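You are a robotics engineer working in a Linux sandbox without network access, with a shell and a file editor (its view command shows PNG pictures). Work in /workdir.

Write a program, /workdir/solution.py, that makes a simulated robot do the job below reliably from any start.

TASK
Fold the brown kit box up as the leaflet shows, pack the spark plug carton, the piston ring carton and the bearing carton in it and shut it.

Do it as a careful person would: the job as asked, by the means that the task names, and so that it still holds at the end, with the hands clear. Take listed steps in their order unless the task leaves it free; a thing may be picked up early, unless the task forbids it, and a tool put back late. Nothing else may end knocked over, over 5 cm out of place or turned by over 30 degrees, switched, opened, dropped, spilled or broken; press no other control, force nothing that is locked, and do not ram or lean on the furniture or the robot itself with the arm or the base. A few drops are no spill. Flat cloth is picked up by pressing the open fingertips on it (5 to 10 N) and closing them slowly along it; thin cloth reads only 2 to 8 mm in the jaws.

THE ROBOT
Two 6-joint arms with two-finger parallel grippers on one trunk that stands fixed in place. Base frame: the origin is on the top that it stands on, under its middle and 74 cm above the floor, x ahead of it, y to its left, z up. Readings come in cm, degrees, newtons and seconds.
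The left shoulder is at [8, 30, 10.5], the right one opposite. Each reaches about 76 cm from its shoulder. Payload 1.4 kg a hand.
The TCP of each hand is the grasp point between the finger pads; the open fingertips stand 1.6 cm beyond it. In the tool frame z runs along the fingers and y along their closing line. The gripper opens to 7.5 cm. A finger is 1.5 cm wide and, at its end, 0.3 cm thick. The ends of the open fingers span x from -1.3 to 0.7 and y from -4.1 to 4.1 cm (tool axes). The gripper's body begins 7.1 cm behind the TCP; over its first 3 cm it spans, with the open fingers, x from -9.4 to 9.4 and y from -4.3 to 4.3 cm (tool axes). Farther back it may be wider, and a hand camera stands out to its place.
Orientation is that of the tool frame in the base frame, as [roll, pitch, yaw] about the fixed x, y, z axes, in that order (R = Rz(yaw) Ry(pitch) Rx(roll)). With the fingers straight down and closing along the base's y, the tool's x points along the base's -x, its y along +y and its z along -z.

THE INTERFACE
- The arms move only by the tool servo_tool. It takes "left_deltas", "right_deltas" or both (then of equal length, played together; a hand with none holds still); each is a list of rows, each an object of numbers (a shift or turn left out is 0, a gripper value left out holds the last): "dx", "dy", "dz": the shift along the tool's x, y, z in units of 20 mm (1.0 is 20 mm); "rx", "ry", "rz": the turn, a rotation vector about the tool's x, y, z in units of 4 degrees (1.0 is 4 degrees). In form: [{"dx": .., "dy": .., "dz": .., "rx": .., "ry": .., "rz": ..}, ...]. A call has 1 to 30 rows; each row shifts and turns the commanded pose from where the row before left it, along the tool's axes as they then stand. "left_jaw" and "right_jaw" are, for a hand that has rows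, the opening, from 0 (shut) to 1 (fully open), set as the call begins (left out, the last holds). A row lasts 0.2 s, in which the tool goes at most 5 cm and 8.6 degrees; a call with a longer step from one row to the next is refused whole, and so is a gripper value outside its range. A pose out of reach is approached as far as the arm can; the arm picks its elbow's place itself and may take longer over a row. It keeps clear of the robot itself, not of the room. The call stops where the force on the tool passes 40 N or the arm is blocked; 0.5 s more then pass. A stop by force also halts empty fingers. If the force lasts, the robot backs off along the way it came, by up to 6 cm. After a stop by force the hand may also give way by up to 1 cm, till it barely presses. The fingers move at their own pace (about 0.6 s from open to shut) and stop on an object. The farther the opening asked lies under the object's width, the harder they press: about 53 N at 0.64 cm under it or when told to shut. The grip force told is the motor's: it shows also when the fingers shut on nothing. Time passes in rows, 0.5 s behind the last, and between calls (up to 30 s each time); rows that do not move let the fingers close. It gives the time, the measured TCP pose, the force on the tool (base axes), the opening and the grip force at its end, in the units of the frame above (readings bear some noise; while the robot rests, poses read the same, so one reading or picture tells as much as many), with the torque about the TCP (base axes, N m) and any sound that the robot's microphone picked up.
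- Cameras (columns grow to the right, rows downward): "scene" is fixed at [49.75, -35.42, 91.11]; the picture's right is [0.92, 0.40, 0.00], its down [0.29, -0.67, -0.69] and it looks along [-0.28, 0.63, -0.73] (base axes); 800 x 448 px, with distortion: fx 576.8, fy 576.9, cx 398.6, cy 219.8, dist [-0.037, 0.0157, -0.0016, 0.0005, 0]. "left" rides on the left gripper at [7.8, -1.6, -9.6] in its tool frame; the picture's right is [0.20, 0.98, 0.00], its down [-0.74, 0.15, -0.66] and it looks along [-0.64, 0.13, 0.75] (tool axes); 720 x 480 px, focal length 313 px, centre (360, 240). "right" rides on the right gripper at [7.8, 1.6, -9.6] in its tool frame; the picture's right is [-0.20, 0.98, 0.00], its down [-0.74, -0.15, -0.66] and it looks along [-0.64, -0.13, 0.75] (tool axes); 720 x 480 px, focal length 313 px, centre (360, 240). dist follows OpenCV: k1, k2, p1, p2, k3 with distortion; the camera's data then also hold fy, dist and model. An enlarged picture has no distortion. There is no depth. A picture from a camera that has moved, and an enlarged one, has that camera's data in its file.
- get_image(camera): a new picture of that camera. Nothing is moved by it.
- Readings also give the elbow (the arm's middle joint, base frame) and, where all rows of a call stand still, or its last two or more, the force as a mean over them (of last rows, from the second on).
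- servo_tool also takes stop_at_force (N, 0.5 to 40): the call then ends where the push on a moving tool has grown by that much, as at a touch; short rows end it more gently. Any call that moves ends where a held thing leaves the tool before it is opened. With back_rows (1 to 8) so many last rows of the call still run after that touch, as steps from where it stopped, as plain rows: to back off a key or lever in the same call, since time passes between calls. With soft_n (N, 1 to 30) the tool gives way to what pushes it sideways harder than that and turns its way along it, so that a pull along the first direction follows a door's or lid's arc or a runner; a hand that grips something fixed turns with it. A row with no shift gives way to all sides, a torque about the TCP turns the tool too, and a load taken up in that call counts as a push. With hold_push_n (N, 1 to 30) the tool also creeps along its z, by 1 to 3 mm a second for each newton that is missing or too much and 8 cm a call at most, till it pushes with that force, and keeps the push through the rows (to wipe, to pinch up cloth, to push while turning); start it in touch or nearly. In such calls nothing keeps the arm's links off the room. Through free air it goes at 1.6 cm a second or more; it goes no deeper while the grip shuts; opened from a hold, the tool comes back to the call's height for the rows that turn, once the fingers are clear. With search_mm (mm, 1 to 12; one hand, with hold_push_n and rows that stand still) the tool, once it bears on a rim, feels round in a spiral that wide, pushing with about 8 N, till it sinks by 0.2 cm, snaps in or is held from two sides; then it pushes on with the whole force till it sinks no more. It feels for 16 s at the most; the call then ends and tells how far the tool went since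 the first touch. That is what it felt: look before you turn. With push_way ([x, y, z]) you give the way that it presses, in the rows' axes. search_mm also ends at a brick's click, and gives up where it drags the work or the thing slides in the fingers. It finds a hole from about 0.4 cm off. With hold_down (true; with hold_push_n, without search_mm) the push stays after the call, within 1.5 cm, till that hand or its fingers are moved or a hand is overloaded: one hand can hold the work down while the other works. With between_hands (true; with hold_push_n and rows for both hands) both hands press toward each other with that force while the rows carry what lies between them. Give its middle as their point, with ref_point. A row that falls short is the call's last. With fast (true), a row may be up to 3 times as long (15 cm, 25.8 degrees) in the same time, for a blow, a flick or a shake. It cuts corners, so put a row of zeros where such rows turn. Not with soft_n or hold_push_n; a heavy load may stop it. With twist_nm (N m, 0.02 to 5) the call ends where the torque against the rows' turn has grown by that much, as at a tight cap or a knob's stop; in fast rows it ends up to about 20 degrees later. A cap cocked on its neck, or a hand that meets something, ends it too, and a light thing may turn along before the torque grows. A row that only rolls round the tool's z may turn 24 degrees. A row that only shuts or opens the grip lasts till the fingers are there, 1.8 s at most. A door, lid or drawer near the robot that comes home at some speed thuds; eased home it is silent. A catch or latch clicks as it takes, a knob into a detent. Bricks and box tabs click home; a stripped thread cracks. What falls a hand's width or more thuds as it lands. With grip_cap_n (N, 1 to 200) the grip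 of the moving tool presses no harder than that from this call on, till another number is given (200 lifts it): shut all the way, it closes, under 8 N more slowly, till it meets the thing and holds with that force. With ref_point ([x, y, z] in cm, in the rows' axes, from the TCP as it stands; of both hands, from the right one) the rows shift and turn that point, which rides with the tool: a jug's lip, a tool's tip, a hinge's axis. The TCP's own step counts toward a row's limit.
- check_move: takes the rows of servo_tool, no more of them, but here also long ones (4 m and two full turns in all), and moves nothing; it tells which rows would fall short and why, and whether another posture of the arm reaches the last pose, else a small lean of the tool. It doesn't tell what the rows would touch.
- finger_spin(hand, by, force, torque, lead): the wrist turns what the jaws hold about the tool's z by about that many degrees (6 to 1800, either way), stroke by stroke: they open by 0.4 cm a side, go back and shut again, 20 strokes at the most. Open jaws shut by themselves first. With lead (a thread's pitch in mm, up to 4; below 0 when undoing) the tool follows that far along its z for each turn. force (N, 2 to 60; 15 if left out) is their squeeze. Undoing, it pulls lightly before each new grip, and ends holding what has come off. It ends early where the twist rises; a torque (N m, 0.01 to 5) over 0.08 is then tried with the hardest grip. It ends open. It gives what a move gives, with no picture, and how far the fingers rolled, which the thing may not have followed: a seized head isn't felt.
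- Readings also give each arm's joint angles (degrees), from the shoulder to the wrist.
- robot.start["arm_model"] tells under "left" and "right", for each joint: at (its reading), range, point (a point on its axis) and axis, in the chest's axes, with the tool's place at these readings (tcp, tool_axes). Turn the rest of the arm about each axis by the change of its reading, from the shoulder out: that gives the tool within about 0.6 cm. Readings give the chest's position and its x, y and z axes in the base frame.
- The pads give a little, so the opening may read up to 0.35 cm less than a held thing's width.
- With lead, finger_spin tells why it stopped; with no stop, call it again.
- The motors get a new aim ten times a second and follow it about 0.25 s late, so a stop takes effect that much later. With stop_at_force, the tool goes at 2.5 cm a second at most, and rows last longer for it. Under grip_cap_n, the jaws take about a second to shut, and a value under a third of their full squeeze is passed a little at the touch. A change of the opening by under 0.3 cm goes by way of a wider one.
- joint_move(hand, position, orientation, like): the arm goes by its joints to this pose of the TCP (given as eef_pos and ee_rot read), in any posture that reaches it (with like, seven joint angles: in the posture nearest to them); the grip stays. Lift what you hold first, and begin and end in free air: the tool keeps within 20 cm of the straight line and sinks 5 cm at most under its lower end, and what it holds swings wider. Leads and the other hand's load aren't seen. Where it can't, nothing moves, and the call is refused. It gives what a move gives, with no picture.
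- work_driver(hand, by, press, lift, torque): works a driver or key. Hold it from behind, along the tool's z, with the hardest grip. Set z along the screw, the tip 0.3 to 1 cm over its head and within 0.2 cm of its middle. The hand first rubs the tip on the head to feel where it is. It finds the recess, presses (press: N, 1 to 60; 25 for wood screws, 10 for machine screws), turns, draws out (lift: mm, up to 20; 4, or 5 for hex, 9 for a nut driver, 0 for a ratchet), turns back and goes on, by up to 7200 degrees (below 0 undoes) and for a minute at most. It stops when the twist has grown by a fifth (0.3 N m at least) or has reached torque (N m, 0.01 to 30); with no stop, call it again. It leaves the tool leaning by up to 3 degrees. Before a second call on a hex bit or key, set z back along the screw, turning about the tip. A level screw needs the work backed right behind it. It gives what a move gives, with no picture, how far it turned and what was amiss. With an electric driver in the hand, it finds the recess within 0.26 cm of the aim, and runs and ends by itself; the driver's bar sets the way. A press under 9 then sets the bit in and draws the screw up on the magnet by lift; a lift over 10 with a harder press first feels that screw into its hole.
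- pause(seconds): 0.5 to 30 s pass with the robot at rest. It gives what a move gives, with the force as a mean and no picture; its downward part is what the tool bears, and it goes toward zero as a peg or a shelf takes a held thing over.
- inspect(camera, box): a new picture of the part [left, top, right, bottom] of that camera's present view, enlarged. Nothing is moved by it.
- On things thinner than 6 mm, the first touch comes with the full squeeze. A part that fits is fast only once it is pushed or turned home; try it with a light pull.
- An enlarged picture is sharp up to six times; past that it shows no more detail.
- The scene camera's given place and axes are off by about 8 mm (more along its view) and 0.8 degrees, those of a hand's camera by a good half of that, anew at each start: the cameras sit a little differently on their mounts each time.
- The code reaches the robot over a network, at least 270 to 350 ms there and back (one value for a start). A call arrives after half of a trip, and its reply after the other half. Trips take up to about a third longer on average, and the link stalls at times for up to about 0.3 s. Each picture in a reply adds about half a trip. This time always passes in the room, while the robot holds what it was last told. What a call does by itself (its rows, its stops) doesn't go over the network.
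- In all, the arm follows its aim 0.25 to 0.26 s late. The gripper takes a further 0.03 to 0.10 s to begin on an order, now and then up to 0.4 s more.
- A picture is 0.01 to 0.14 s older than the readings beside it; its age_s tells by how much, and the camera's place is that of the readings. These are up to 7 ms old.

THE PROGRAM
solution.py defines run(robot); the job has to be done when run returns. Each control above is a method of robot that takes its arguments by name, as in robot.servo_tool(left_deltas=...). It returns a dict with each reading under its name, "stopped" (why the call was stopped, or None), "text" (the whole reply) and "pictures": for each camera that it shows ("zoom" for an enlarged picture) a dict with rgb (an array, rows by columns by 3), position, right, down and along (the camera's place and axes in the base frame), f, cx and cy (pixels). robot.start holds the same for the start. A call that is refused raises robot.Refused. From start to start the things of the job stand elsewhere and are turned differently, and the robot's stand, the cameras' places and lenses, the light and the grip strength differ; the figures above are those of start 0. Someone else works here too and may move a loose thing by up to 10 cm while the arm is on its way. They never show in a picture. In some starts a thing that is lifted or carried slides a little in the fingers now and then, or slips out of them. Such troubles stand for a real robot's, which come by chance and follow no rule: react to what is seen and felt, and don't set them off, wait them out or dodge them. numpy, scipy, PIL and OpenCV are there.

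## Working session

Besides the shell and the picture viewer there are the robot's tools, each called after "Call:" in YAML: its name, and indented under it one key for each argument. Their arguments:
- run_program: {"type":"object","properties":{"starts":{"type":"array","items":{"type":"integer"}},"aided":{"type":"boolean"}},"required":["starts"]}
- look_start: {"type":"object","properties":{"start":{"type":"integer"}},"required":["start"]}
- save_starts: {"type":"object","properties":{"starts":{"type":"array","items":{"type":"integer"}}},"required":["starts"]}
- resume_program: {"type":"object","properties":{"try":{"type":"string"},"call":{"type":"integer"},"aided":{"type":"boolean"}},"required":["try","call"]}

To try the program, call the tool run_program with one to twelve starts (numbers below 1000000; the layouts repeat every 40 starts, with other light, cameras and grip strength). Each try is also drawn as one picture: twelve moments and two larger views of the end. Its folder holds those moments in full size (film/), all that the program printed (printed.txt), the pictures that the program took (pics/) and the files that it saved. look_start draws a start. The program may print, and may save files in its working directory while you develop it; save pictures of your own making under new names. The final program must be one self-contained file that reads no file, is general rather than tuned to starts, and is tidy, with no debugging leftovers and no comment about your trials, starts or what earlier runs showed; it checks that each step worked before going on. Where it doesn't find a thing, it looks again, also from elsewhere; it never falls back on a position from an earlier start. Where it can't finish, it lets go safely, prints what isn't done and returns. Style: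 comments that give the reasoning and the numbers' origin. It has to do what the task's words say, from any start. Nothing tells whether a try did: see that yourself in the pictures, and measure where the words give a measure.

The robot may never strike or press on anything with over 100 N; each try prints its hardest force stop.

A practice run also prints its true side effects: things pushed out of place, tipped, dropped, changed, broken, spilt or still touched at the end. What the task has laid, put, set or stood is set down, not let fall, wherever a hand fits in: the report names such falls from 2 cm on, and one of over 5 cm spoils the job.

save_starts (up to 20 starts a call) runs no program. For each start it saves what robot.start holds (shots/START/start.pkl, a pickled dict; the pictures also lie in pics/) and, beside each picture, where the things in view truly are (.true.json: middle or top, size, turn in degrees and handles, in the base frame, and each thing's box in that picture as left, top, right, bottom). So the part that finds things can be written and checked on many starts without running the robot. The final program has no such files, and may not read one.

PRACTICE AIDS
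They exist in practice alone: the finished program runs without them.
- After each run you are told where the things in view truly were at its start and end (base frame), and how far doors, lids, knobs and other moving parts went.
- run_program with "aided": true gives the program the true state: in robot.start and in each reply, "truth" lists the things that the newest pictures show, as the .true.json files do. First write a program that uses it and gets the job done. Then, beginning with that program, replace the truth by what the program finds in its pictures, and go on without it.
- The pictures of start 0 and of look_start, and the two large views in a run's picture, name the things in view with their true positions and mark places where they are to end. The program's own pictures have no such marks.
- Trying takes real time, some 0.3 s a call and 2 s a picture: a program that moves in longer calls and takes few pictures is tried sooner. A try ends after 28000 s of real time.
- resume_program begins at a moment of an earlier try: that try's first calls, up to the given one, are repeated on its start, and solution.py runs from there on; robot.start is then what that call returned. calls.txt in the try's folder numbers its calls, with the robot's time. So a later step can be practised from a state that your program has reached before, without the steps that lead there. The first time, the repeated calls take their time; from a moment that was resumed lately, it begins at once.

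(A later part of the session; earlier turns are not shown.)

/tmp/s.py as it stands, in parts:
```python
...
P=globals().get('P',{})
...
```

View /workdir/v/a.png

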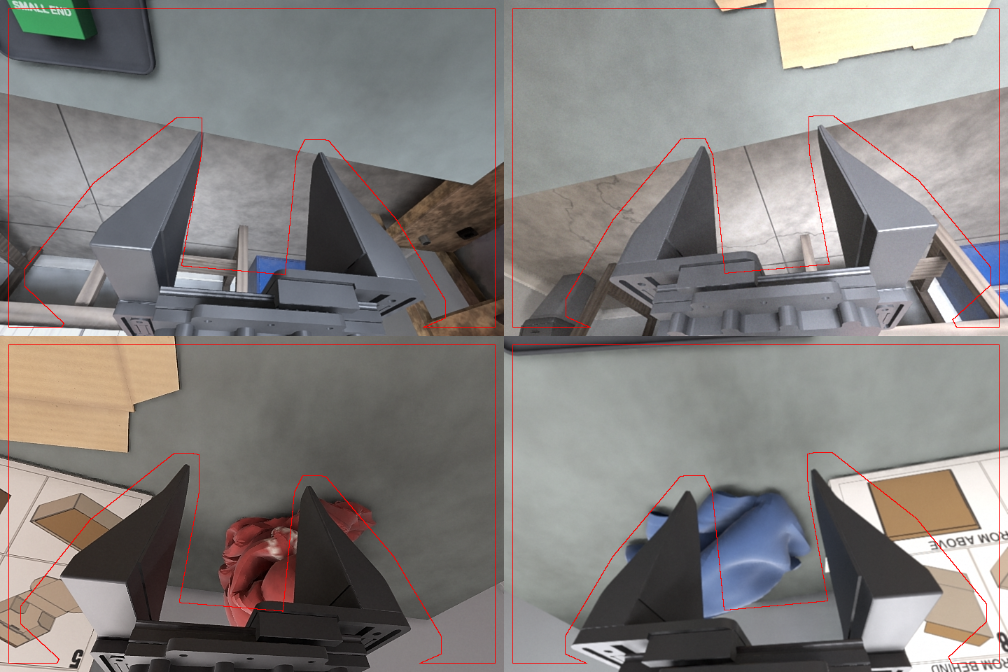

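Call:
run_program:
  starts: [15,2,4,7,14,24,29,31]
  aided: true

```text
start 15: the program ran to its end; ended at 153 s after 50 calls; force stops 0; side effects: none; picture: runs/049_start15/film.png
truly, at the start (base frame, cm): brown kit box middle [27.0, -10.2, 0.2], turned 138.0 degrees; spark plug carton middle [29.8, 34.4, 1.5], turned 13.0 degrees; brown kit box inside top [26.8, -10.3, 0.3], turned 138.0 degrees; piston ring carton middle [31.6, 26.9, 1.3], turned 13.0 degrees; bearing carton middle [33.6, 18.7, 1.4], turned 13.0 degrees; spares tray middle [31.7, 26.5, 0.5], turned 13.0 degrees; brown kit box left back ear middle [29.3, -25.2, 0.2], turned to 0.0 degrees (shut 90.0, open 0.0); brown kit box left side middle [35.7, -18.2, 0.2], turned to -0.0 degrees (shut 90.0, open 0.0); brown kit box left lid wing middle [22.1, -31.4, 0.2], turned to 0.0 degrees (shut 90.0, open 0.0); brown kit box left front ear middle [42.1, -11.1, 0.2], turned to -0.0 degrees (shut 90.0, open 0.0); brown kit box back wall middle [20.5, -17.3, 0.2], turned to -0.0 degrees (shut 90.0, open 0.0); brown kit box lid middle [14.4, -24.0, 0.2], turned to 0.0 degrees (shut 90.0, open 0.0); brown kit box front wall middle [33.4, -3.1, 0.2], turned to -0.0 degrees (shut 90.0, open 0.0); brown kit box inner wall middle [37.4, 1.3, 0.2], turned to 0.0 degrees (shut 90.0, open 0.0); brown kit box right front ear middle [24.6, 4.7, 0.2], turned to -0.0 degrees (shut 90.0, open 0.0); brown kit box wall top middle [35.4, -0.9, 0.2], turned to -0.0 degrees (shut 90.0, open 0.0)
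truly, at the end (base frame, cm): brown kit box middle [27.0, -10.2, 0.2], turned 138.0 degrees; spark plug carton middle [29.8, 34.4, 1.5], turned 13.0 degrees; brown kit box inside top [26.8, -10.3, 0.3], turned 138.0 degrees; piston ring carton middle [31.6, 26.9, 1.3], turned 13.0 degrees; bearing carton middle [33.6, 18.7, 1.4], turned 13.0 degrees; spares tray middle [31.7, 26.5, 0.5], turned 13.0 degrees; brown kit box right front ear middle [24.6, 4.7, 0.2], turned to -0.0 degrees (shut 90.0, open 0.0); brown kit box right side middle [18.2, -2.3, 0.2], turned to -0.0 degrees (shut 90.0, open 0.0); brown kit box inner wall middle [37.4, 1.3, 0.2], turned to 0.0 degrees (shut 90.0, open 0.0); brown kit box wall top middle [35.4, -0.9, 0.2], turned to -0.0 degrees (shut 90.0, open 0.0); brown kit box front wall middle [33.4, -3.1, 0.2], turned to -0.0 degrees (shut 90.0, open 0.0); brown kit box right back ear middle [11.8, -9.3, 0.2], turned to 0.0 degrees (shut 90.0, open 0.0); brown kit box back wall middle [20.5, -17.3, 0.2], turned to -0.0 degrees (shut 90.0, open 0.0); brown kit box left front ear middle [42.1, -11.1, 0.2], turned to -0.0 degrees (shut 90.0, open 0.0); brown kit box right lid wing middle [6.3, -17.1, 0.2], turned to 0.0 degrees (shut 90.0, open 0.0); brown kit box left side middle [35.7, -18.2, 0.2], turned to -0.0 degrees (shut 90.0, open 0.0)
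truly, parts that move: brown kit box left back ear turns from 90 (shut) to 0 (open) degrees: 0 at the start, 0 to 0 on the way, 0 at the end; brown kit box left side turns from 90 (shut) to 0 (open) degrees: -0 at the start, -0 to -0 on the way, -0 at the end; brown kit box left lid wing turns from 90 (shut) to 0 (open) degrees: 0 at the start, 0 to 0 on the way, 0 at the end; brown kit box left front ear turns from 90 (shut) to 0 (open) degrees: -0 at the start, -0 to -0 on the way, -0 at the end; brown kit box back wall turns from 90 (shut) to 0 (open) degrees: -0 at the start, -0 to -0 on the way, -0 at the end; brown kit box lid turns from 90 (shut) to 0 (open) degrees: 0 at the start, 0 to 0 on the way, 0 at the end; brown kit box front wall turns from 90 (shut) to 0 (open) degrees: -0 at the start, -0 to -0 on the way, -0 at the end; brown kit box inner wall turns from 90 (shut) to 0 (open) degrees: 0 at the start, 0 to 0 on the way, 0 at the end

start 2: the program ran to its end; ended at 175 s after 54 calls; force stops 0; side effects: none; picture: runs/049_start2/film.png
truly, at the start (base frame, cm): brown kit box middle [20.4, -7.3, 0.2], turned 59.0 degrees; spark plug carton middle [26.6, 15.8, 1.5], turned 155.0 degrees; brown kit box inside top [20.3, -7.3, 0.3], turned 59.0 degrees; piston ring carton middle [29.9, 22.9, 1.3], turned 155.0 degrees; bearing carton middle [33.5, 30.5, 1.4], turned 155.0 degrees; spares tray middle [30.1, 23.2, 0.5], turned 155.0 degrees; brown kit box inner wall middle [33.7, -15.3, 0.2], turned to -0.0 degrees (shut 90.0, open 0.0); brown kit box wall top middle [31.2, -13.8, 0.2], turned to -0.0 degrees (shut 90.0, open 0.0); brown kit box left front ear middle [22.5, -22.4, 0.2], turned to -0.0 degrees (shut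 90.0, open 0.0); brown kit box front wall middle [28.6, -12.3, 0.2], turned to -0.0 degrees (shut 90.0, open 0.0); brown kit box left side middle [14.3, -17.5, 0.2], turned to -0.0 degrees (shut 90.0, open 0.0); brown kit box right front ear middle [34.6, -2.1, 0.2], turned to -0.0 degrees (shut 90.0, open 0.0); brown kit box right side middle [26.5, 2.8, 0.2], turned to -0.0 degrees (shut 90.0, open 0.0); brown kit box right lid wing middle [9.6, 11.5, 0.2], turned to 0.0 degrees (shut 90.0, open 0.0); brown kit box left back ear middle [6.2, -12.6, 0.2], turned to 0.0 degrees (shut 90.0, open 0.0); brown kit box back wall middle [12.2, -2.4, 0.2], turned to -0.0 degrees (shut 90.0, open 0.0)
truly, at the end (base frame, cm): brown kit box middle [20.4, -7.3, 0.2], turned 59.0 degrees; spark plug carton middle [26.6, 15.8, 1.5], turned 155.0 degrees; brown kit box inside top [20.3, -7.3, 0.3], turned 59.0 degrees; piston ring carton middle [29.9, 22.9, 1.3], turned 155.0 degrees; bearing carton middle [33.5, 30.5, 1.4], turned 155.0 degrees; brown kit box right side middle [26.5, 2.8, 0.2], turned to -0.0 degrees (shut 90.0, open 0.0); brown kit box front wall middle [28.6, -12.3, 0.2], turned to -0.0 degrees (shut 90.0, open 0.0); spares tray middle [30.1, 23.2, 0.5], turned 155.0 degrees; brown kit box right front ear middle [34.6, -2.1, 0.2], turned to -0.0 degrees (shut 90.0, open 0.0); brown kit box wall top middle [31.2, -13.8, 0.2], turned to -0.0 degrees (shut 90.0, open 0.0); brown kit box back wall middle [12.2, -2.4, 0.2], turned to -0.0 degrees (shut 90.0, open 0.0); brown kit box right back ear middle [18.3, 7.7, 0.2], turned to 0.0 degrees (shut 90.0, open 0.0); brown kit box inner wall middle [33.7, -15.3, 0.2], turned to -0.0 degrees (shut 90.0, open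 0.0); brown kit box left side middle [14.3, -17.5, 0.2], turned to -0.0 degrees (shut 90.0, open 0.0); brown kit box left front ear middle [22.5, -22.4, 0.2], turned to -0.0 degrees (shut 90.0, open 0.0); brown kit box left back ear middle [6.2, -12.6, 0.2], turned to 0.0 degrees (shut 90.0, open 0.0)
truly, parts that move: brown kit box inner wall turns from 90 (shut) to 0 (open) degrees: -0 at the start, -0 to -0 on the way, -0 at the end; brown kit box wall top turns from 90 (shut) to 0 (open) degrees: -0 at the start, -0 to -0 on the way, -0 at the end; brown kit box left front ear turns from 90 (shut) to 0 (open) degrees: -0 at the start, -0 to -0 on the way, -0 at the end; brown kit box front wall turns from 90 (shut) to 0 (open) degrees: -0 at the start, -0 to -0 on the way, -0 at the end; brown kit box left side turns from 90 (shut) to 0 (open) degrees: -0 at the start, -0 to -0 on the way, -0 at the end; brown kit box right front ear turns from 90 (shut) to 0 (open) degrees: -0 at the start, -0 to -0 on the way, -0 at the end; brown kit box right side turns from 90 (shut) to 0 (open) degrees: -0 at the start, -0 to -0 on the way, -0 at the end; brown kit box right lid wing turns from 90 (shut) to 0 (open) degrees: 0 at the start, 0 to 0 on the way, 0 at the end

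start 4: the program ran to its end; ended at 150 s after 50 calls; force stops 0; side effects: none; picture: runs/049_start4/film.png
truly, at the start (base frame, cm): brown kit box middle [24.2, -35.2, 0.2], turned 97.0 degrees; spark plug carton middle [34.7, 1.5, 1.5], turned -110.0 degrees; brown kit box inside top [24.0, -35.2, 0.3], turned 97.0 degrees; piston ring carton middle [27.4, 4.2, 1.3], turned -110.0 degrees; bearing carton middle [19.5, 7.0, 1.4], turned -110.0 degrees; brown kit box inner wall middle [39.5, -33.2, 0.2], turned to -0.0 degrees (shut 90.0, open 0.0); brown kit box wall top middle [36.6, -33.6, 0.2], turned to -0.0 degrees (shut 90.0, open 0.0); brown kit box front wall middle [33.7, -34.0, 0.2], turned to -0.0 degrees (shut 90.0, open 0.0); brown kit box right front ear middle [32.1, -22.3, 0.2], turned to -0.0 degrees (shut 90.0, open 0.0); brown kit box left front ear middle [35.1, -45.7, 0.2], turned to -0.0 degrees (shut 90.0, open 0.0); brown kit box right side middle [22.7, -23.4, 0.2], turned to -0.0 degrees (shut 90.0, open 0.0); brown kit box left side middle [25.6, -46.9, 0.2], turned to -0.0 degrees (shut 90.0, open 0.0); brown kit box back wall middle [14.7, -36.3, 0.2], turned to -0.0 degrees (shut 90.0, open 0.0); brown kit box right back ear middle [13.3, -24.6, 0.2], turned to 0.0 degrees (shut 90.0, open 0.0); spares tray middle [27.0, 4.3, 0.5], turned -110.0 degrees; brown kit box left back ear middle [16.2, -48.0, 0.2], turned to 0.0 degrees (shut 90.0, open 0.0)
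truly, at the end (base frame, cm): brown kit box middle [24.2, -35.2, 0.2], turned 97.0 degrees; spark plug carton middle [34.7, 1.5, 1.5], turned -110.0 degrees; brown kit box inside top [24.0, -35.2, 0.3], turned 97.0 degrees; piston ring carton middle [27.4, 4.2, 1.3], turned -110.0 degrees; bearing carton middle [19.5, 7.0, 1.4], turned -110.0 degrees; brown kit box right front ear middle [32.1, -22.3, 0.2], turned to -0.0 degrees (shut 90.0, open 0.0); brown kit box wall top middle [36.6, -33.6, 0.2], turned to -0.0 degrees (shut 90.0, open 0.0); brown kit box inner wall middle [39.5, -33.2, 0.2], turned to -0.0 degrees (shut 90.0, open 0.0); brown kit box right side middle [22.7, -23.4, 0.2], turned to -0.0 degrees (shut 90.0, open 0.0); brown kit box front wall middle [33.7, -34.0, 0.2], turned to -0.0 degrees (shut 90.0, open 0.0); brown kit box right back ear middle [13.3, -24.6, 0.2], turned to 0.0 degrees (shut 90.0, open 0.0); brown kit box left front ear middle [35.1, -45.7, 0.2], turned to -0.0 degrees (shut 90.0, open 0.0); spares tray middle [27.0, 4.3, 0.5], turned -110.0 degrees; brown kit box back wall middle [14.7, -36.3, 0.2], turned to -0.0 degrees (shut 90.0, open 0.0); brown kit box left side middle [25.6, -46.9, 0.2], turned to -0.0 degrees (shut 90.0, open 0.0); brown kit box right lid wing middle [4.0, -26.9, 0.2], turned to 0.0 degrees (shut 90.0, open 0.0)
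truly, parts that move: brown kit box inner wall turns from 90 (shut) to 0 (open) degrees: -0 at the start, -0 to -0 on the way, -0 at the end; brown kit box wall top turns from 90 (shut) to 0 (open) degrees: -0 at the start, -0 to -0 on the way, -0 at the end; brown kit box front wall turns from 90 (shut) to 0 (open) degrees: -0 at the start, -0 to -0 on the way, -0 at the end; brown kit box right front ear turns from 90 (shut) to 0 (open) degrees: -0 at the start, -0 to -0 on the way, -0 at the end; brown kit box left front ear turns from 90 (shut) to 0 (open) degrees: -0 at the start, -0 to -0 on the way, -0 at the end; brown kit box right side turns from 90 (shut) to 0 (open) degrees: -0 at the start, -0 to -0 on the way, -0 at the end; brown kit box left side turns from 90 (shut) to 0 (open) degrees: -0 at the start, -0 to -0 on the way, -0 at the end; brown kit box back wall turns from 90 (shut) to 0 (open) degrees: -0 at the start, -0 to -0 on the way, -0 at the end

start 7: the program ran to its end; ended at 159 s after 52 calls; force stops 0; side effects: none; picture: runs/049_start7/film.png
truly, at the start (base frame, cm): brown kit box middle [15.9, 6.9, 0.2], turned -94.0 degrees; brown kit box inside top [16.1, 6.9, 0.3], turned -94.0 degrees; piston ring carton middle [23.6, -26.5, 1.3], turned 7.0 degrees; bearing carton middle [24.6, -34.8, 1.4], turned 7.0 degrees; brown kit box left lid wing middle [35.6, 16.2, 0.2], turned to 0.0 degrees (shut 90.0, open 0.0); spares tray middle [23.6, -26.9, 0.5], turned 7.0 degrees; red work t-shirt middle [56.8, 39.7, 4.4], its own corners (two of the hem, then the upper outer ends) [[66.2, 40.5, 0.4], [55.8, 37.8, 0.2], [64.9, 52.6, 1.2], [63.7, 33.8, 0.1]], the middle of its top edge [45.8, 42.9, 0.4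], 12% lying open; brown kit box left back ear middle [26.3, 18.0, 0.2], turned to 0.0 degrees (shut 90.0, open 0.0); blue work shorts middle [56.6, -40.1, 3.4], its own corners (two of the hem, then the upper outer ends) [[61.2, -41.1, 0.1], [60.3, -28.2, 0.1], [49.9, -28.3, 0.5], [47.3, -43.1, 0.2]], the middle of its top edge [54.6, -32.5, 0.1], 18% lying open; brown kit box lid middle [34.5, 5.5, 0.2], turned to -0.0 degrees (shut 90.0, open 0.0); brown kit box lid flap middle [43.1, 4.9, 0.2], turned to 0.0 degrees (shut 90.0, open 0.0); brown kit box left side middle [16.8, 18.7, 0.2], turned to -0.0 degrees (shut 90.0, open 0.0); brown kit box right lid wing middle [34.0, -5.1, 0.2], turned to 0.0 degrees (shut 90.0, open 0.0); brown kit box back wall middle [25.5, 6.2, 0.2], turned to -0.0 degrees (shut 90.0, open 0.0); brown kit box right back ear middle [24.5, -5.6, 0.2], turned to 0.0 degrees (shut 90.0, open 0.0); box folding leaflet middle [58.4, 2.5, 13.3], turned -97.0 degrees
truly, at the end (base frame, cm): brown kit box middle [15.9, 6.9, 0.2], turned -94.0 degrees; spark plug carton middle [22.6, -18.7, 1.5], turned 7.0 degrees; brown kit box inside top [16.1, 6.9, 0.3], turned -94.0 degrees; piston ring carton middle [23.6, -26.5, 1.3], turned 7.0 degrees; bearing carton middle [24.6, -34.8, 1.4], turned 7.0 degrees; spares tray middle [23.6, -26.9, 0.5], turned 7.0 degrees; brown kit box left back ear middle [26.3, 18.0, 0.2], turned to 0.0 degrees (shut 90.0, open 0.0); brown kit box left lid wing middle [35.6, 16.2, 0.2], turned to 0.0 degrees (shut 90.0, open 0.0); red work t-shirt middle [56.8, 39.7, 4.4], its own corners (two of the hem, then the upper outer ends) [[66.2, 40.5, 0.4], [55.8, 37.8, 0.2], [64.9, 52.6, 1.2], [63.7, 33.8, 0.1]], the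 middle of its top edge [45.8, 42.9, 0.4], 12% lying open; blue work shorts middle [56.6, -40.1, 3.4], its own corners (two of the hem, then the upper outer ends) [[61.2, -41.1, 0.1], [60.3, -28.2, 0.1], [49.9, -28.3, 0.5], [47.3, -43.1, 0.2]], the middle of its top edge [54.6, -32.5, 0.1], 18% lying open; brown kit box left side middle [16.8, 18.7, 0.2], turned to -0.0 degrees (shut 90.0, open 0.0); brown kit box right lid wing middle [34.0, -5.1, 0.2], turned to 0.0 degrees (shut 90.0, open 0.0); brown kit box right back ear middle [24.5, -5.6, 0.2], turned to 0.0 degrees (shut 90.0, open 0.0); brown kit box lid middle [34.5, 5.5, 0.2], turned to -0.0 degrees (shut 90.0, open 0.0); brown kit box back wall middle [25.5, 6.2, 0.2], turned to -0.0 degrees (shut 90.0, open 0.0); brown kit box left front ear middle [7.4, 19.4, 0.2], turned to -0.0 degrees (shut 90.0, open 0.0)
truly, parts that move: brown kit box left lid wing turns from 90 (shut) to 0 (open) degrees: 0 at the start, 0 to 0 on the way, 0 at the end; brown kit box left back ear turns from 90 (shut) to 0 (open) degrees: 0 at the start, 0 to 0 on the way, 0 at the end; brown kit box lid turns from 90 (shut) to 0 (open) degrees: -0 at the start, -0 to -0 on the way, -0 at the end; brown kit box lid flap turns from 90 (shut) to 0 (open) degrees: 0 at the start, 0 to 0 on the way, 0 at the end; brown kit box left side turns from 90 (shut) to 0 (open) degrees: -0 at the start, -0 to -0 on the way, -0 at the end; brown kit box right lid wing turns from 90 (shut) to 0 (open) degrees: 0 at the start, 0 to 0 on the way, 0 at the end; brown kit box back wall turns from 90 (shut) to 0 (open) degrees: -0 at the start, -0 to -0 on the way, -0 at the end; brown kit box right back ear turns from 90 (shut) to 0 (open) degrees: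 0 at the start, 0 to 0 on the way, 0 at the end

start 14: the program ran to its end; ended at 142 s after 50 calls; force stops 0; side effects: none; picture: runs/049_start14/film.png
truly, at the start (base frame, cm): brown kit box middle [18.1, 47.0, 0.2], turned -12.0 degrees; brown kit box inside top [18.1, 47.1, 0.3], turned -12.0 degrees; piston ring carton middle [21.3, 6.6, 1.3], turned -3.0 degrees; bearing carton middle [20.8, -1.8, 1.4], turned -3.0 degrees; brown kit box right front ear middle [27.6, 35.2, 0.2], turned to -0.0 degrees (shut 90.0, open 0.0); brown kit box right side middle [29.6, 44.5, 0.2], turned to -0.0 degrees (shut 90.0, open 0.0); box folding leaflet middle [58.6, 44.4, 13.3], turned -89.0 degrees; brown kit box wall top middle [15.4, 34.7, 0.2], turned to -0.0 degrees (shut 90.0, open 0.0); brown kit box front wall middle [16.1, 37.6, 0.2], turned to -0.0 degrees (shut 90.0, open 0.0); brown kit box inner wall middle [14.8, 31.8, 0.2], turned to 0.0 degrees (shut 90.0, open 0.0); brown kit box right back ear middle [31.6, 53.8, 0.2], turned to 0.0 degrees (shut 90.0, open 0.0); spares tray middle [21.2, 6.2, 0.5], turned -3.0 degrees; blue work shorts middle [56.6, -0.1, 3.4], its own corners (two of the hem, then the upper outer ends) [[61.2, -1.1, 0.1], [60.3, 11.8, 0.1], [49.9, 11.7, 0.5], [47.3, -3.1, 0.2]], the middle of its top edge [54.6, 7.5, 0.1], 18% lying open; brown kit box back wall middle [20.0, 56.3, 0.2], turned to -0.0 degrees (shut 90.0, open 0.0); brown kit box right lid wing middle [32.4, 63.3, 0.2], turned to 0.0 degrees (shut 90.0, open 0.0); brown kit box left front ear middle [4.5, 40.1, 0.2], turned to -0.0 degrees (shut 90.0, open 0.0)
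truly, at the end (base frame, cm): brown kit box middle [18.1, 47.0, 0.2], turned -12.0 degrees; spark plug carton middle [21.7, 14.4, 1.5], turned -3.0 degrees; brown kit box inside top [18.1, 47.1, 0.3], turned -12.0 degrees; piston ring carton middle [21.3, 6.6, 1.3], turned -3.0 degrees; bearing carton middle [20.8, -1.8, 1.4], turned -3.0 degrees; brown kit box right front ear middle [27.6, 35.2, 0.2], turned to -0.0 degrees (shut 90.0, open 0.0); brown kit box right side middle [29.6, 44.5, 0.2], turned to -0.0 degrees (shut 90.0, open 0.0); brown kit box front wall middle [16.1, 37.6, 0.2], turned to -0.0 degrees (shut 90.0, open 0.0); brown kit box wall top middle [15.4, 34.7, 0.2], turned to -0.0 degrees (shut 90.0, open 0.0); brown kit box inner wall middle [14.8, 31.8, 0.2], turned to 0.0 degrees (shut 90.0, open 0.0); brown kit box right back ear middle [31.6, 53.8, 0.2], turned to 0.0 degrees (shut 90.0, open 0.0); spares tray middle [21.2, 6.2, 0.5], turned -3.0 degrees; box folding leaflet middle [58.6, 44.4, 13.3], turned -89.0 degrees; brown kit box back wall middle [20.0, 56.3, 0.2], turned to -0.0 degrees (shut 90.0, open 0.0); brown kit box right lid wing middle [32.4, 63.3, 0.2], turned to 0.0 degrees (shut 90.0, open 0.0); brown kit box left front ear middle [4.5, 40.1, 0.2], turned to -0.0 degrees (shut 90.0, open 0.0)
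truly, parts that move: brown kit box right front ear turns from 90 (shut) to 0 (open) degrees: -0 at the start, -0 to -0 on the way, -0 at the end; brown kit box right side turns from 90 (shut) to 0 (open) degrees: -0 at the start, -0 to -0 on the way, -0 at the end; brown kit box wall top turns from 90 (shut) to 0 (open) degrees: -0 at the start, -0 to -0 on the way, -0 at the end; brown kit box front wall turns from 90 (shut) to 0 (open) degrees: -0 at the start, -0 to -0 on the way, -0 at the end; brown kit box inner wall turns from 90 (shut) to 0 (open) degrees: 0 at the start, 0 to 0 on the way, 0 at the end; brown kit box right back ear turns from 90 (shut) to 0 (open) degrees: 0 at the start, 0 to 0 on the way, 0 at the end; brown kit box back wall turns from 90 (shut) to 0 (open) degrees: -0 at the start, -0 to -0 on the way, -0 at the end; brown kit box right lid wing turns from 90 (shut) to 0 (open) degrees: 0 at the start, 0 to 0 on the way, 0 at the end

start 24: the program ran to its end; ended at 167 s after 53 calls; force stops 0; side effects: none; picture: runs/049_start24/film.png
truly, at the start (base frame, cm): brown kit box middle [16.4, 4.1, 0.2], turned -114.0 degrees; spark plug carton middle [19.5, -23.1, 1.5], turned 80.0 degrees; brown kit box inside top [16.5, 4.1, 0.3], turned -114.0 degrees; piston ring carton middle [27.2, -24.5, 1.3], turned 80.0 degrees; bearing carton middle [35.5, -25.9, 1.4], turned 80.0 degrees; spares tray middle [27.6, -24.5, 0.5], turned 80.0 degrees; blue work shorts middle [56.6, -30.1, 3.4], its own corners (two of the hem, then the upper outer ends) [[61.2, -31.1, 0.1], [60.3, -18.2, 0.1], [49.9, -18.3, 0.5], [47.3, -33.1, 0.2]], the middle of its top edge [54.6, -22.5, 0.1], 18% lying open; brown kit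 box right lid wing middle [29.4, -13.3, 0.2], turned to 0.0 degrees (shut 90.0, open 0.0); brown kit box left back ear middle [29.8, 11.1, 0.2], turned to 0.0 degrees (shut 90.0, open 0.0); box folding leaflet middle [58.2, 11.7, 13.3], turned -97.0 degrees; brown kit box left lid wing middle [38.0, 6.3, 0.2], turned to 0.0 degrees (shut 90.0, open 0.0); brown kit box lid flap middle [41.3, -6.8, 0.2], turned to 0.0 degrees (shut 90.0, open 0.0); brown kit box left side middle [21.1, 14.9, 0.2], turned to -0.0 degrees (shut 90.0, open 0.0); red work t-shirt middle [56.8, 49.7, 4.4], its own corners (two of the hem, then the upper outer ends) [[66.2, 50.5, 0.4], [55.8, 47.8, 0.2], [64.9, 62.6, 1.2], [63.7, 43.8, 0.1]], the middle of its top edge [45.8, 52.9, 0.4], 12% lying open; brown kit box lid middle [33.4, -3.4, 0.2], turned to -0.0 degrees (shut 90.0, open 0.0); brown kit box right back ear middle [20.3, -10.5, 0.2], turned to 0.0 degrees (shut 90.0, open 0.0)
truly, at the end (base frame, cm): brown kit box middle [16.4, 4.1, 0.2], turned -114.0 degrees; spark plug carton middle [19.5, -23.1, 1.5], turned 80.0 degrees; brown kit box inside top [16.5, 4.1, 0.3], turned -114.0 degrees; piston ring carton middle [27.2, -24.5, 1.3], turned 80.0 degrees; bearing carton middle [35.5, -25.9, 1.4], turned 80.0 degrees; brown kit box right lid wing middle [29.4, -13.3, 0.2], turned to 0.0 degrees (shut 90.0, open 0.0); spares tray middle [27.6, -24.5, 0.5], turned 80.0 degrees; brown kit box lid flap middle [41.3, -6.8, 0.2], turned to 0.0 degrees (shut 90.0, open 0.0); brown kit box lid middle [33.4, -3.4, 0.2], turned to -0.0 degrees (shut 90.0, open 0.0); brown kit box right back ear middle [20.3, -10.5, 0.2], turned to 0.0 degrees (shut 90.0, open 0.0); brown kit box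 back wall middle [25.1, 0.3, 0.2], turned to -0.0 degrees (shut 90.0, open 0.0); blue work shorts middle [56.6, -30.1, 3.4], its own corners (two of the hem, then the upper outer ends) [[61.2, -31.1, 0.1], [60.3, -18.2, 0.1], [49.9, -18.3, 0.5], [47.3, -33.1, 0.2]], the middle of its top edge [54.6, -22.5, 0.1], 18% lying open; brown kit box left side middle [21.1, 14.9, 0.2], turned to -0.0 degrees (shut 90.0, open 0.0); brown kit box left back ear middle [29.8, 11.1, 0.2], turned to 0.0 degrees (shut 90.0, open 0.0); brown kit box left lid wing middle [38.0, 6.3, 0.2], turned to 0.0 degrees (shut 90.0, open 0.0); red work t-shirt middle [56.8, 49.7, 4.4], its own corners (two of the hem, then the upper outer ends) [[66.2, 50.5, 0.4], [55.8, 47.8, 0.2], [64.9, 62.6, 1.2], [63.7, 43.8, 0.1]], the middle of its top edge [45.8, 52.9, 0.4], 12% lying open
truly, parts that move: brown kit box right lid wing turns from 90 (shut) to 0 (open) degrees: 0 at the start, 0 to 0 on the way, 0 at the end; brown kit box left back ear turns from 90 (shut) to 0 (open) degrees: 0 at the start, 0 to 0 on the way, 0 at the end; brown kit box left lid wing turns from 90 (shut) to 0 (open) degrees: 0 at the start, 0 to 0 on the way, 0 at the end; brown kit box lid flap turns from 90 (shut) to 0 (open) degrees: 0 at the start, 0 to 0 on the way, 0 at the end; brown kit box left side turns from 90 (shut) to 0 (open) degrees: -0 at the start, -0 to -0 on the way, -0 at the end; brown kit box lid turns from 90 (shut) to 0 (open) degrees: -0 at the start, -0 to -0 on the way, -0 at the end; brown kit box right back ear turns from 90 (shut) to 0 (open) degrees: 0 at the start, 0 to 0 on the way, 0 at the end; brown kit box right side turns from 90 (shut) to 0 (open) degrees: -0 at the start, -0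 to -0 on the way, -0 at the end

start 29: the program ran to its end; ended at 161 s after 52 calls; force stops 0; side effects: none; picture: runs/049_start29/film.png
truly, at the start (base frame, cm): brown kit box middle [22.8, -9.3, 0.2], turned 74.0 degrees; spark plug carton middle [34.3, 16.7, 1.5], turned -137.0 degrees; piston ring carton middle [29.0, 22.4, 1.3], turned -137.0 degrees; bearing carton middle [23.3, 28.6, 1.4], turned -137.0 degrees; spares tray middle [28.7, 22.7, 0.5], turned -137.0 degrees; brown kit box left front ear middle [28.6, -23.3, 0.2], turned to -0.0 degrees (shut 90.0, open 0.0); brown kit box inner wall middle [37.6, -13.6, 0.2], turned to -0.0 degrees (shut 90.0, open 0.0); brown kit box wall top middle [34.8, -12.8, 0.2], turned to -0.0 degrees (shut 90.0, open 0.0); brown kit box front wall middle [32.0, -12.0, 0.2], turned to -0.0 degrees (shut 90.0, open 0.0); brown kit box left side middle [19.5, -20.6, 0.2], turned to -0.0 degrees (shut 90.0, open 0.0); brown kit box right front ear middle [35.2, -0.6, 0.2], turned to -0.0 degrees (shut 90.0, open 0.0); brown kit box right side middle [26.0, 2.1, 0.2], turned to -0.0 degrees (shut 90.0, open 0.0); brown kit box left back ear middle [10.3, -18.0, 0.2], turned to 0.0 degrees (shut 90.0, open 0.0); brown kit box back wall middle [13.6, -6.6, 0.2], turned to -0.0 degrees (shut 90.0, open 0.0); brown kit box right lid wing middle [7.5, 6.2, 0.2], turned to 0.0 degrees (shut 90.0, open 0.0); brown kit box left lid wing middle [1.6, -14.3, 0.2], turned to 0.0 degrees (shut 90.0, open 0.0)
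truly, at the end (base frame, cm): brown kit box middle [22.8, -9.3, 0.2], turned 74.0 degrees; spark plug carton middle [34.3, 16.7, 1.5], turned -137.0 degrees; brown kit box inside top [22.6, -9.2, 0.3], turned 74.0 degrees; piston ring carton middle [29.0, 22.4, 1.3], turned -137.0 degrees; bearing carton middle [23.3, 28.6, 1.4], turned -137.0 degrees; brown kit box right side middle [26.0, 2.1, 0.2], turned to -0.0 degrees (shut 90.0, open 0.0); brown kit box right back ear middle [16.9, 4.7, 0.2], turned to 0.0 degrees (shut 90.0, open 0.0); brown kit box right front ear middle [35.2, -0.6, 0.2], turned to -0.0 degrees (shut 90.0, open 0.0); spares tray middle [28.7, 22.7, 0.5], turned -137.0 degrees; brown kit box right lid wing middle [7.5, 6.2, 0.2], turned to 0.0 degrees (shut 90.0, open 0.0); brown kit box back wall middle [13.6, -6.6, 0.2], turned to -0.0 degrees (shut 90.0, open 0.0); brown kit box front wall middle [32.0, -12.0, 0.2], turned to -0.0 degrees (shut 90.0, open 0.0); brown kit box lid middle [4.9, -4.1, 0.2], turned to -0.0 degrees (shut 90.0, open 0.0); brown kit box wall top middle [34.8, -12.8, 0.2], turned to -0.0 degrees (shut 90.0, open 0.0); brown kit box inner wall middle [37.6, -13.6, 0.2], turned to -0.0 degrees (shut 90.0, open 0.0); brown kit box left side middle [19.5, -20.6, 0.2], turned to -0.0 degrees (shut 90.0, open 0.0)
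truly, parts that move: brown kit box left front ear turns from 90 (shut) to 0 (open) degrees: -0 at the start, -0 to -0 on the way, -0 at the end; brown kit box inner wall turns from 90 (shut) to 0 (open) degrees: -0 at the start, -0 to -0 on the way, -0 at the end; brown kit box wall top turns from 90 (shut) to 0 (open) degrees: -0 at the start, -0 to -0 on the way, -0 at the end; brown kit box front wall turns from 90 (shut) to 0 (open) degrees: -0 at the start, -0 to -0 on the way, -0 at the end; brown kit box left side turns from 90 (shut) to 0 (open) degrees: -0 at the start, -0 to -0 on the way, -0 at the end; brown kit box right front ear turns from 90 (shut) to 0 (open) degrees: -0 at the start, -0 to -0 on the way, -0 at the end; brown kit box right side turns from 90 (shut) to 0 (open) degrees: -0 at the start, -0 to -0 on the way, -0 at the end; brown kit box left back ear turns from 90 (shut) to 0 (open) degrees: 0 at the start, 0 to 0 on the way, 0 at the end

start 31: the program ran to its end; ended at 140 s after 50 calls; force stops 0; side effects: none; picture: runs/049_start31/film.png
truly, at the start (base frame, cm): brown kit box middle [22.4, -48.8, 0.2], turned 144.0 degrees; brown kit box inside top [22.3, -48.9, 0.3], turned 144.0 degrees; piston ring carton middle [18.3, -2.4, 1.3], turned 16.0 degrees; bearing carton middle [20.6, -10.5, 1.4], turned 16.0 degrees; brown kit box inner wall middle [31.5, -36.2, 0.2], turned to 0.0 degrees (shut 90.0, open 0.0); brown kit box wall top middle [29.8, -38.6, 0.2], turned to -0.0 degrees (shut 90.0, open 0.0); brown kit box front wall middle [28.1, -41.0, 0.2], turned to -0.0 degrees (shut 90.0, open 0.0); brown kit box left front ear middle [37.6, -48.0, 0.2], turned to -0.0 degrees (shut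 90.0, open 0.0); brown kit box right front ear middle [18.5, -34.2, 0.2], turned to -0.0 degrees (shut 90.0, open 0.0); brown kit box left side middle [32.0, -55.7, 0.2], turned to -0.0 degrees (shut 90.0, open 0.0); brown kit box right side middle [12.9, -41.9, 0.2], turned to -0.0 degrees (shut 90.0, open 0.0); spares tray middle [18.4, -2.8, 0.5], turned 16.0 degrees; brown kit box back wall middle [16.8, -56.6, 0.2], turned to -0.0 degrees (shut 90.0, open 0.0); brown kit box left back ear middle [26.4, -63.4, 0.2], turned to 0.0 degrees (shut 90.0, open 0.0); brown kit box right back ear middle [7.3, -49.6, 0.2], turned to 0.0 degrees (shut 90.0, open 0.0)
truly, at the end (base frame, cm): brown kit box middle [22.4, -48.8, 0.2], turned 144.0 degrees; spark plug carton middle [16.1, 5.1, 1.5], turned 16.0 degrees; brown kit box inside top [22.3, -48.9, 0.3], turned 144.0 degrees; piston ring carton middle [18.3, -2.4, 1.3], turned 16.0 degrees; bearing carton middle [20.6, -10.5, 1.4], turned 16.0 degrees; spares tray middle [18.4, -2.8, 0.5], turned 16.0 degrees; brown kit box right front ear middle [18.5, -34.2, 0.2], turned to -0.0 degrees (shut 90.0, open 0.0); blue work shorts middle [-16.6, 0.1, 3.4], its own corners (two of the hem, then the upper outer ends) [[-21.2, 1.1, 0.1], [-20.3, -11.8, 0.1], [-9.9, -11.7, 0.5], [-7.3, 3.1, 0.2]], the middle of its top edge [-14.6, -7.5, 0.1], 18% lying open; brown kit box inner wall middle [31.5, -36.2, 0.2], turned to 0.0 degrees (shut 90.0, open 0.0); brown kit box wall top middle [29.8, -38.6, 0.2], turned to -0.0 degrees (shut 90.0, open 0.0); brown kit box right side middle [12.9, -41.9, 0.2], turned to -0.0 degrees (shut 90.0, open 0.0); brown kit box front wall middle [28.1, -41.0, 0.2], turned to -0.0 degrees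 (shut 90.0, open 0.0)
truly, parts that move: brown kit box inner wall turns from 90 (shut) to 0 (open) degrees: 0 at the start, 0 to 0 on the way, 0 at the end; brown kit box wall top turns from 90 (shut) to 0 (open) degrees: -0 at the start, -0 to -0 on the way, -0 at the end; brown kit box front wall turns from 90 (shut) to 0 (open) degrees: -0 at the start, -0 to -0 on the way, -0 at the end; brown kit box left front ear turns from 90 (shut) to 0 (open) degrees: -0 at the start, -0 to -0 on the way, -0 at the end; brown kit box right front ear turns from 90 (shut) to 0 (open) degrees: -0 at the start, -0 to -0 on the way, -0 at the end; brown kit box left side turns from 90 (shut) to 0 (open) degrees: -0 at the start, -0 to -0 on the way, -0 at the end; brown kit box right side turns from 90 (shut) to 0 (open) degrees: -0 at the start, -0 to -0 on the way, -0 at the end; brown kit box back wall turns from 90 (shut) to 0 (open) degrees: -0 at the start, -0 to -0 on the way, -0 at the end
```

```bash
cd /workdir; ls -d runs/* | tail -8; ls -l --time-style=full-iso runs/05*/out.txt runs/049*/out.txt | cut -c40-; ./pr 8; for i in 1 2 3 4 5 6 7; do ./pr $i | grep -E '!|TROUB|clock'; done
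```

```text
runs/049_start14
runs/049_start15
runs/049_start2
runs/049_start24
runs/049_start29
runs/049_start31
runs/049_start4
runs/049_start7
3 06:26:24.396997724 +0000 runs/049_start14/out.txt
3 06:26:21.532997853 +0000 runs/049_start15/out.txt
3 06:25:33.353000016 +0000 runs/049_start2/out.txt
3 06:25:29.985000168 +0000 runs/049_start24/out.txt
3 06:25:23.109000476 +0000 runs/049_start29/out.txt
3 06:25:12.009000975 +0000 runs/049_start31/out.txt
3 06:26:35.412997229 +0000 runs/049_start4/out.txt
3 06:26:38.740997080 +0000 runs/049_start7/out.txt
7940
2 left [57. -4. 83. 77. 71. 65.] 133.55
157
4 right [29.  9. 75. 67. 45. 38.] 41.55
111
6 left [-28. -12. 107.  78. 106.  82.] 39.47
63
8 right [-39. -18. 105.  79.  92.  -6.] 27.23
29
12 left [  43.  -10.  127.   71.  144. -104.] 4.59
14 left [-49.  10. 115.  62. 118. -94.] 4.38
17 left [-50.  39.  46.  75.  80.  74.] 4.22
20 left [  6.  29.  65.  79. 139. -91.] 4.08
22 left [  7.   2. 117.  71. 108. -26.] 4.08
24 left [-44. -14. 122.  74.  64. -38.] 4.05
26 left [ 39.  -7.  83.  75. 121.  86.] 3.99
28 left [ 19. -15. 122.  73.  76.  72.] 3.96
30 left [ 75. -15.  85.  80.  95.  60.] 0.8
33 right [ 63.  45.  78.   5.  48. 103.] 4.54
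36 right [  78.   -2.  118.   10.  112. -104.] 4.47
38 right [ 63.  35.  48.  65.  93. -92.] 4.15
40 right [ 56. -19.  95.  78.  47.  19.] 4.03
42 right [63. 37. 55. 74. 63. 14.] 3.99
44 right [70. 20. 75. 62. 81. 91.] 3.84
46 right [42. 13. 91. 79. 37. 71.] 3.81
48 right [ 77.   4.  75.  65.  96. -22.] 3.8
50 right [ 70. -16.  99.  75.  97. -28.] 0.87
clock 141.0
clock 158.5
clock 149.7
clock 139.4
clock 160.2
clock 166.9
clock 174.8
clock 152.0ls: cannot access 'runs/05*/out.txt': No such file or directory
```

```bash
cd /workdir; python3 - <<'E'
import pickle,cv2,numpy as np,glob
rows=[]
for d in sorted(glob.glob('/workdir/runs/049*')):
    L=pickle.load(open(d+'/log.pkl','rb'));P=[p for e in L[1:] for h,p in e['pics'].items()]
    rows.append(np.hstack([cv2.resize(P[k]['rgb'][...,::-1],None,fx=.36,fy=.36,interpolation=cv2.INTER_AREA) for k in(0,1,5,9,12,15,-1)]))
cv2.imwrite('/workdir/v/a.png',np.vstack(rows))
E
```

```text
(no output)
```

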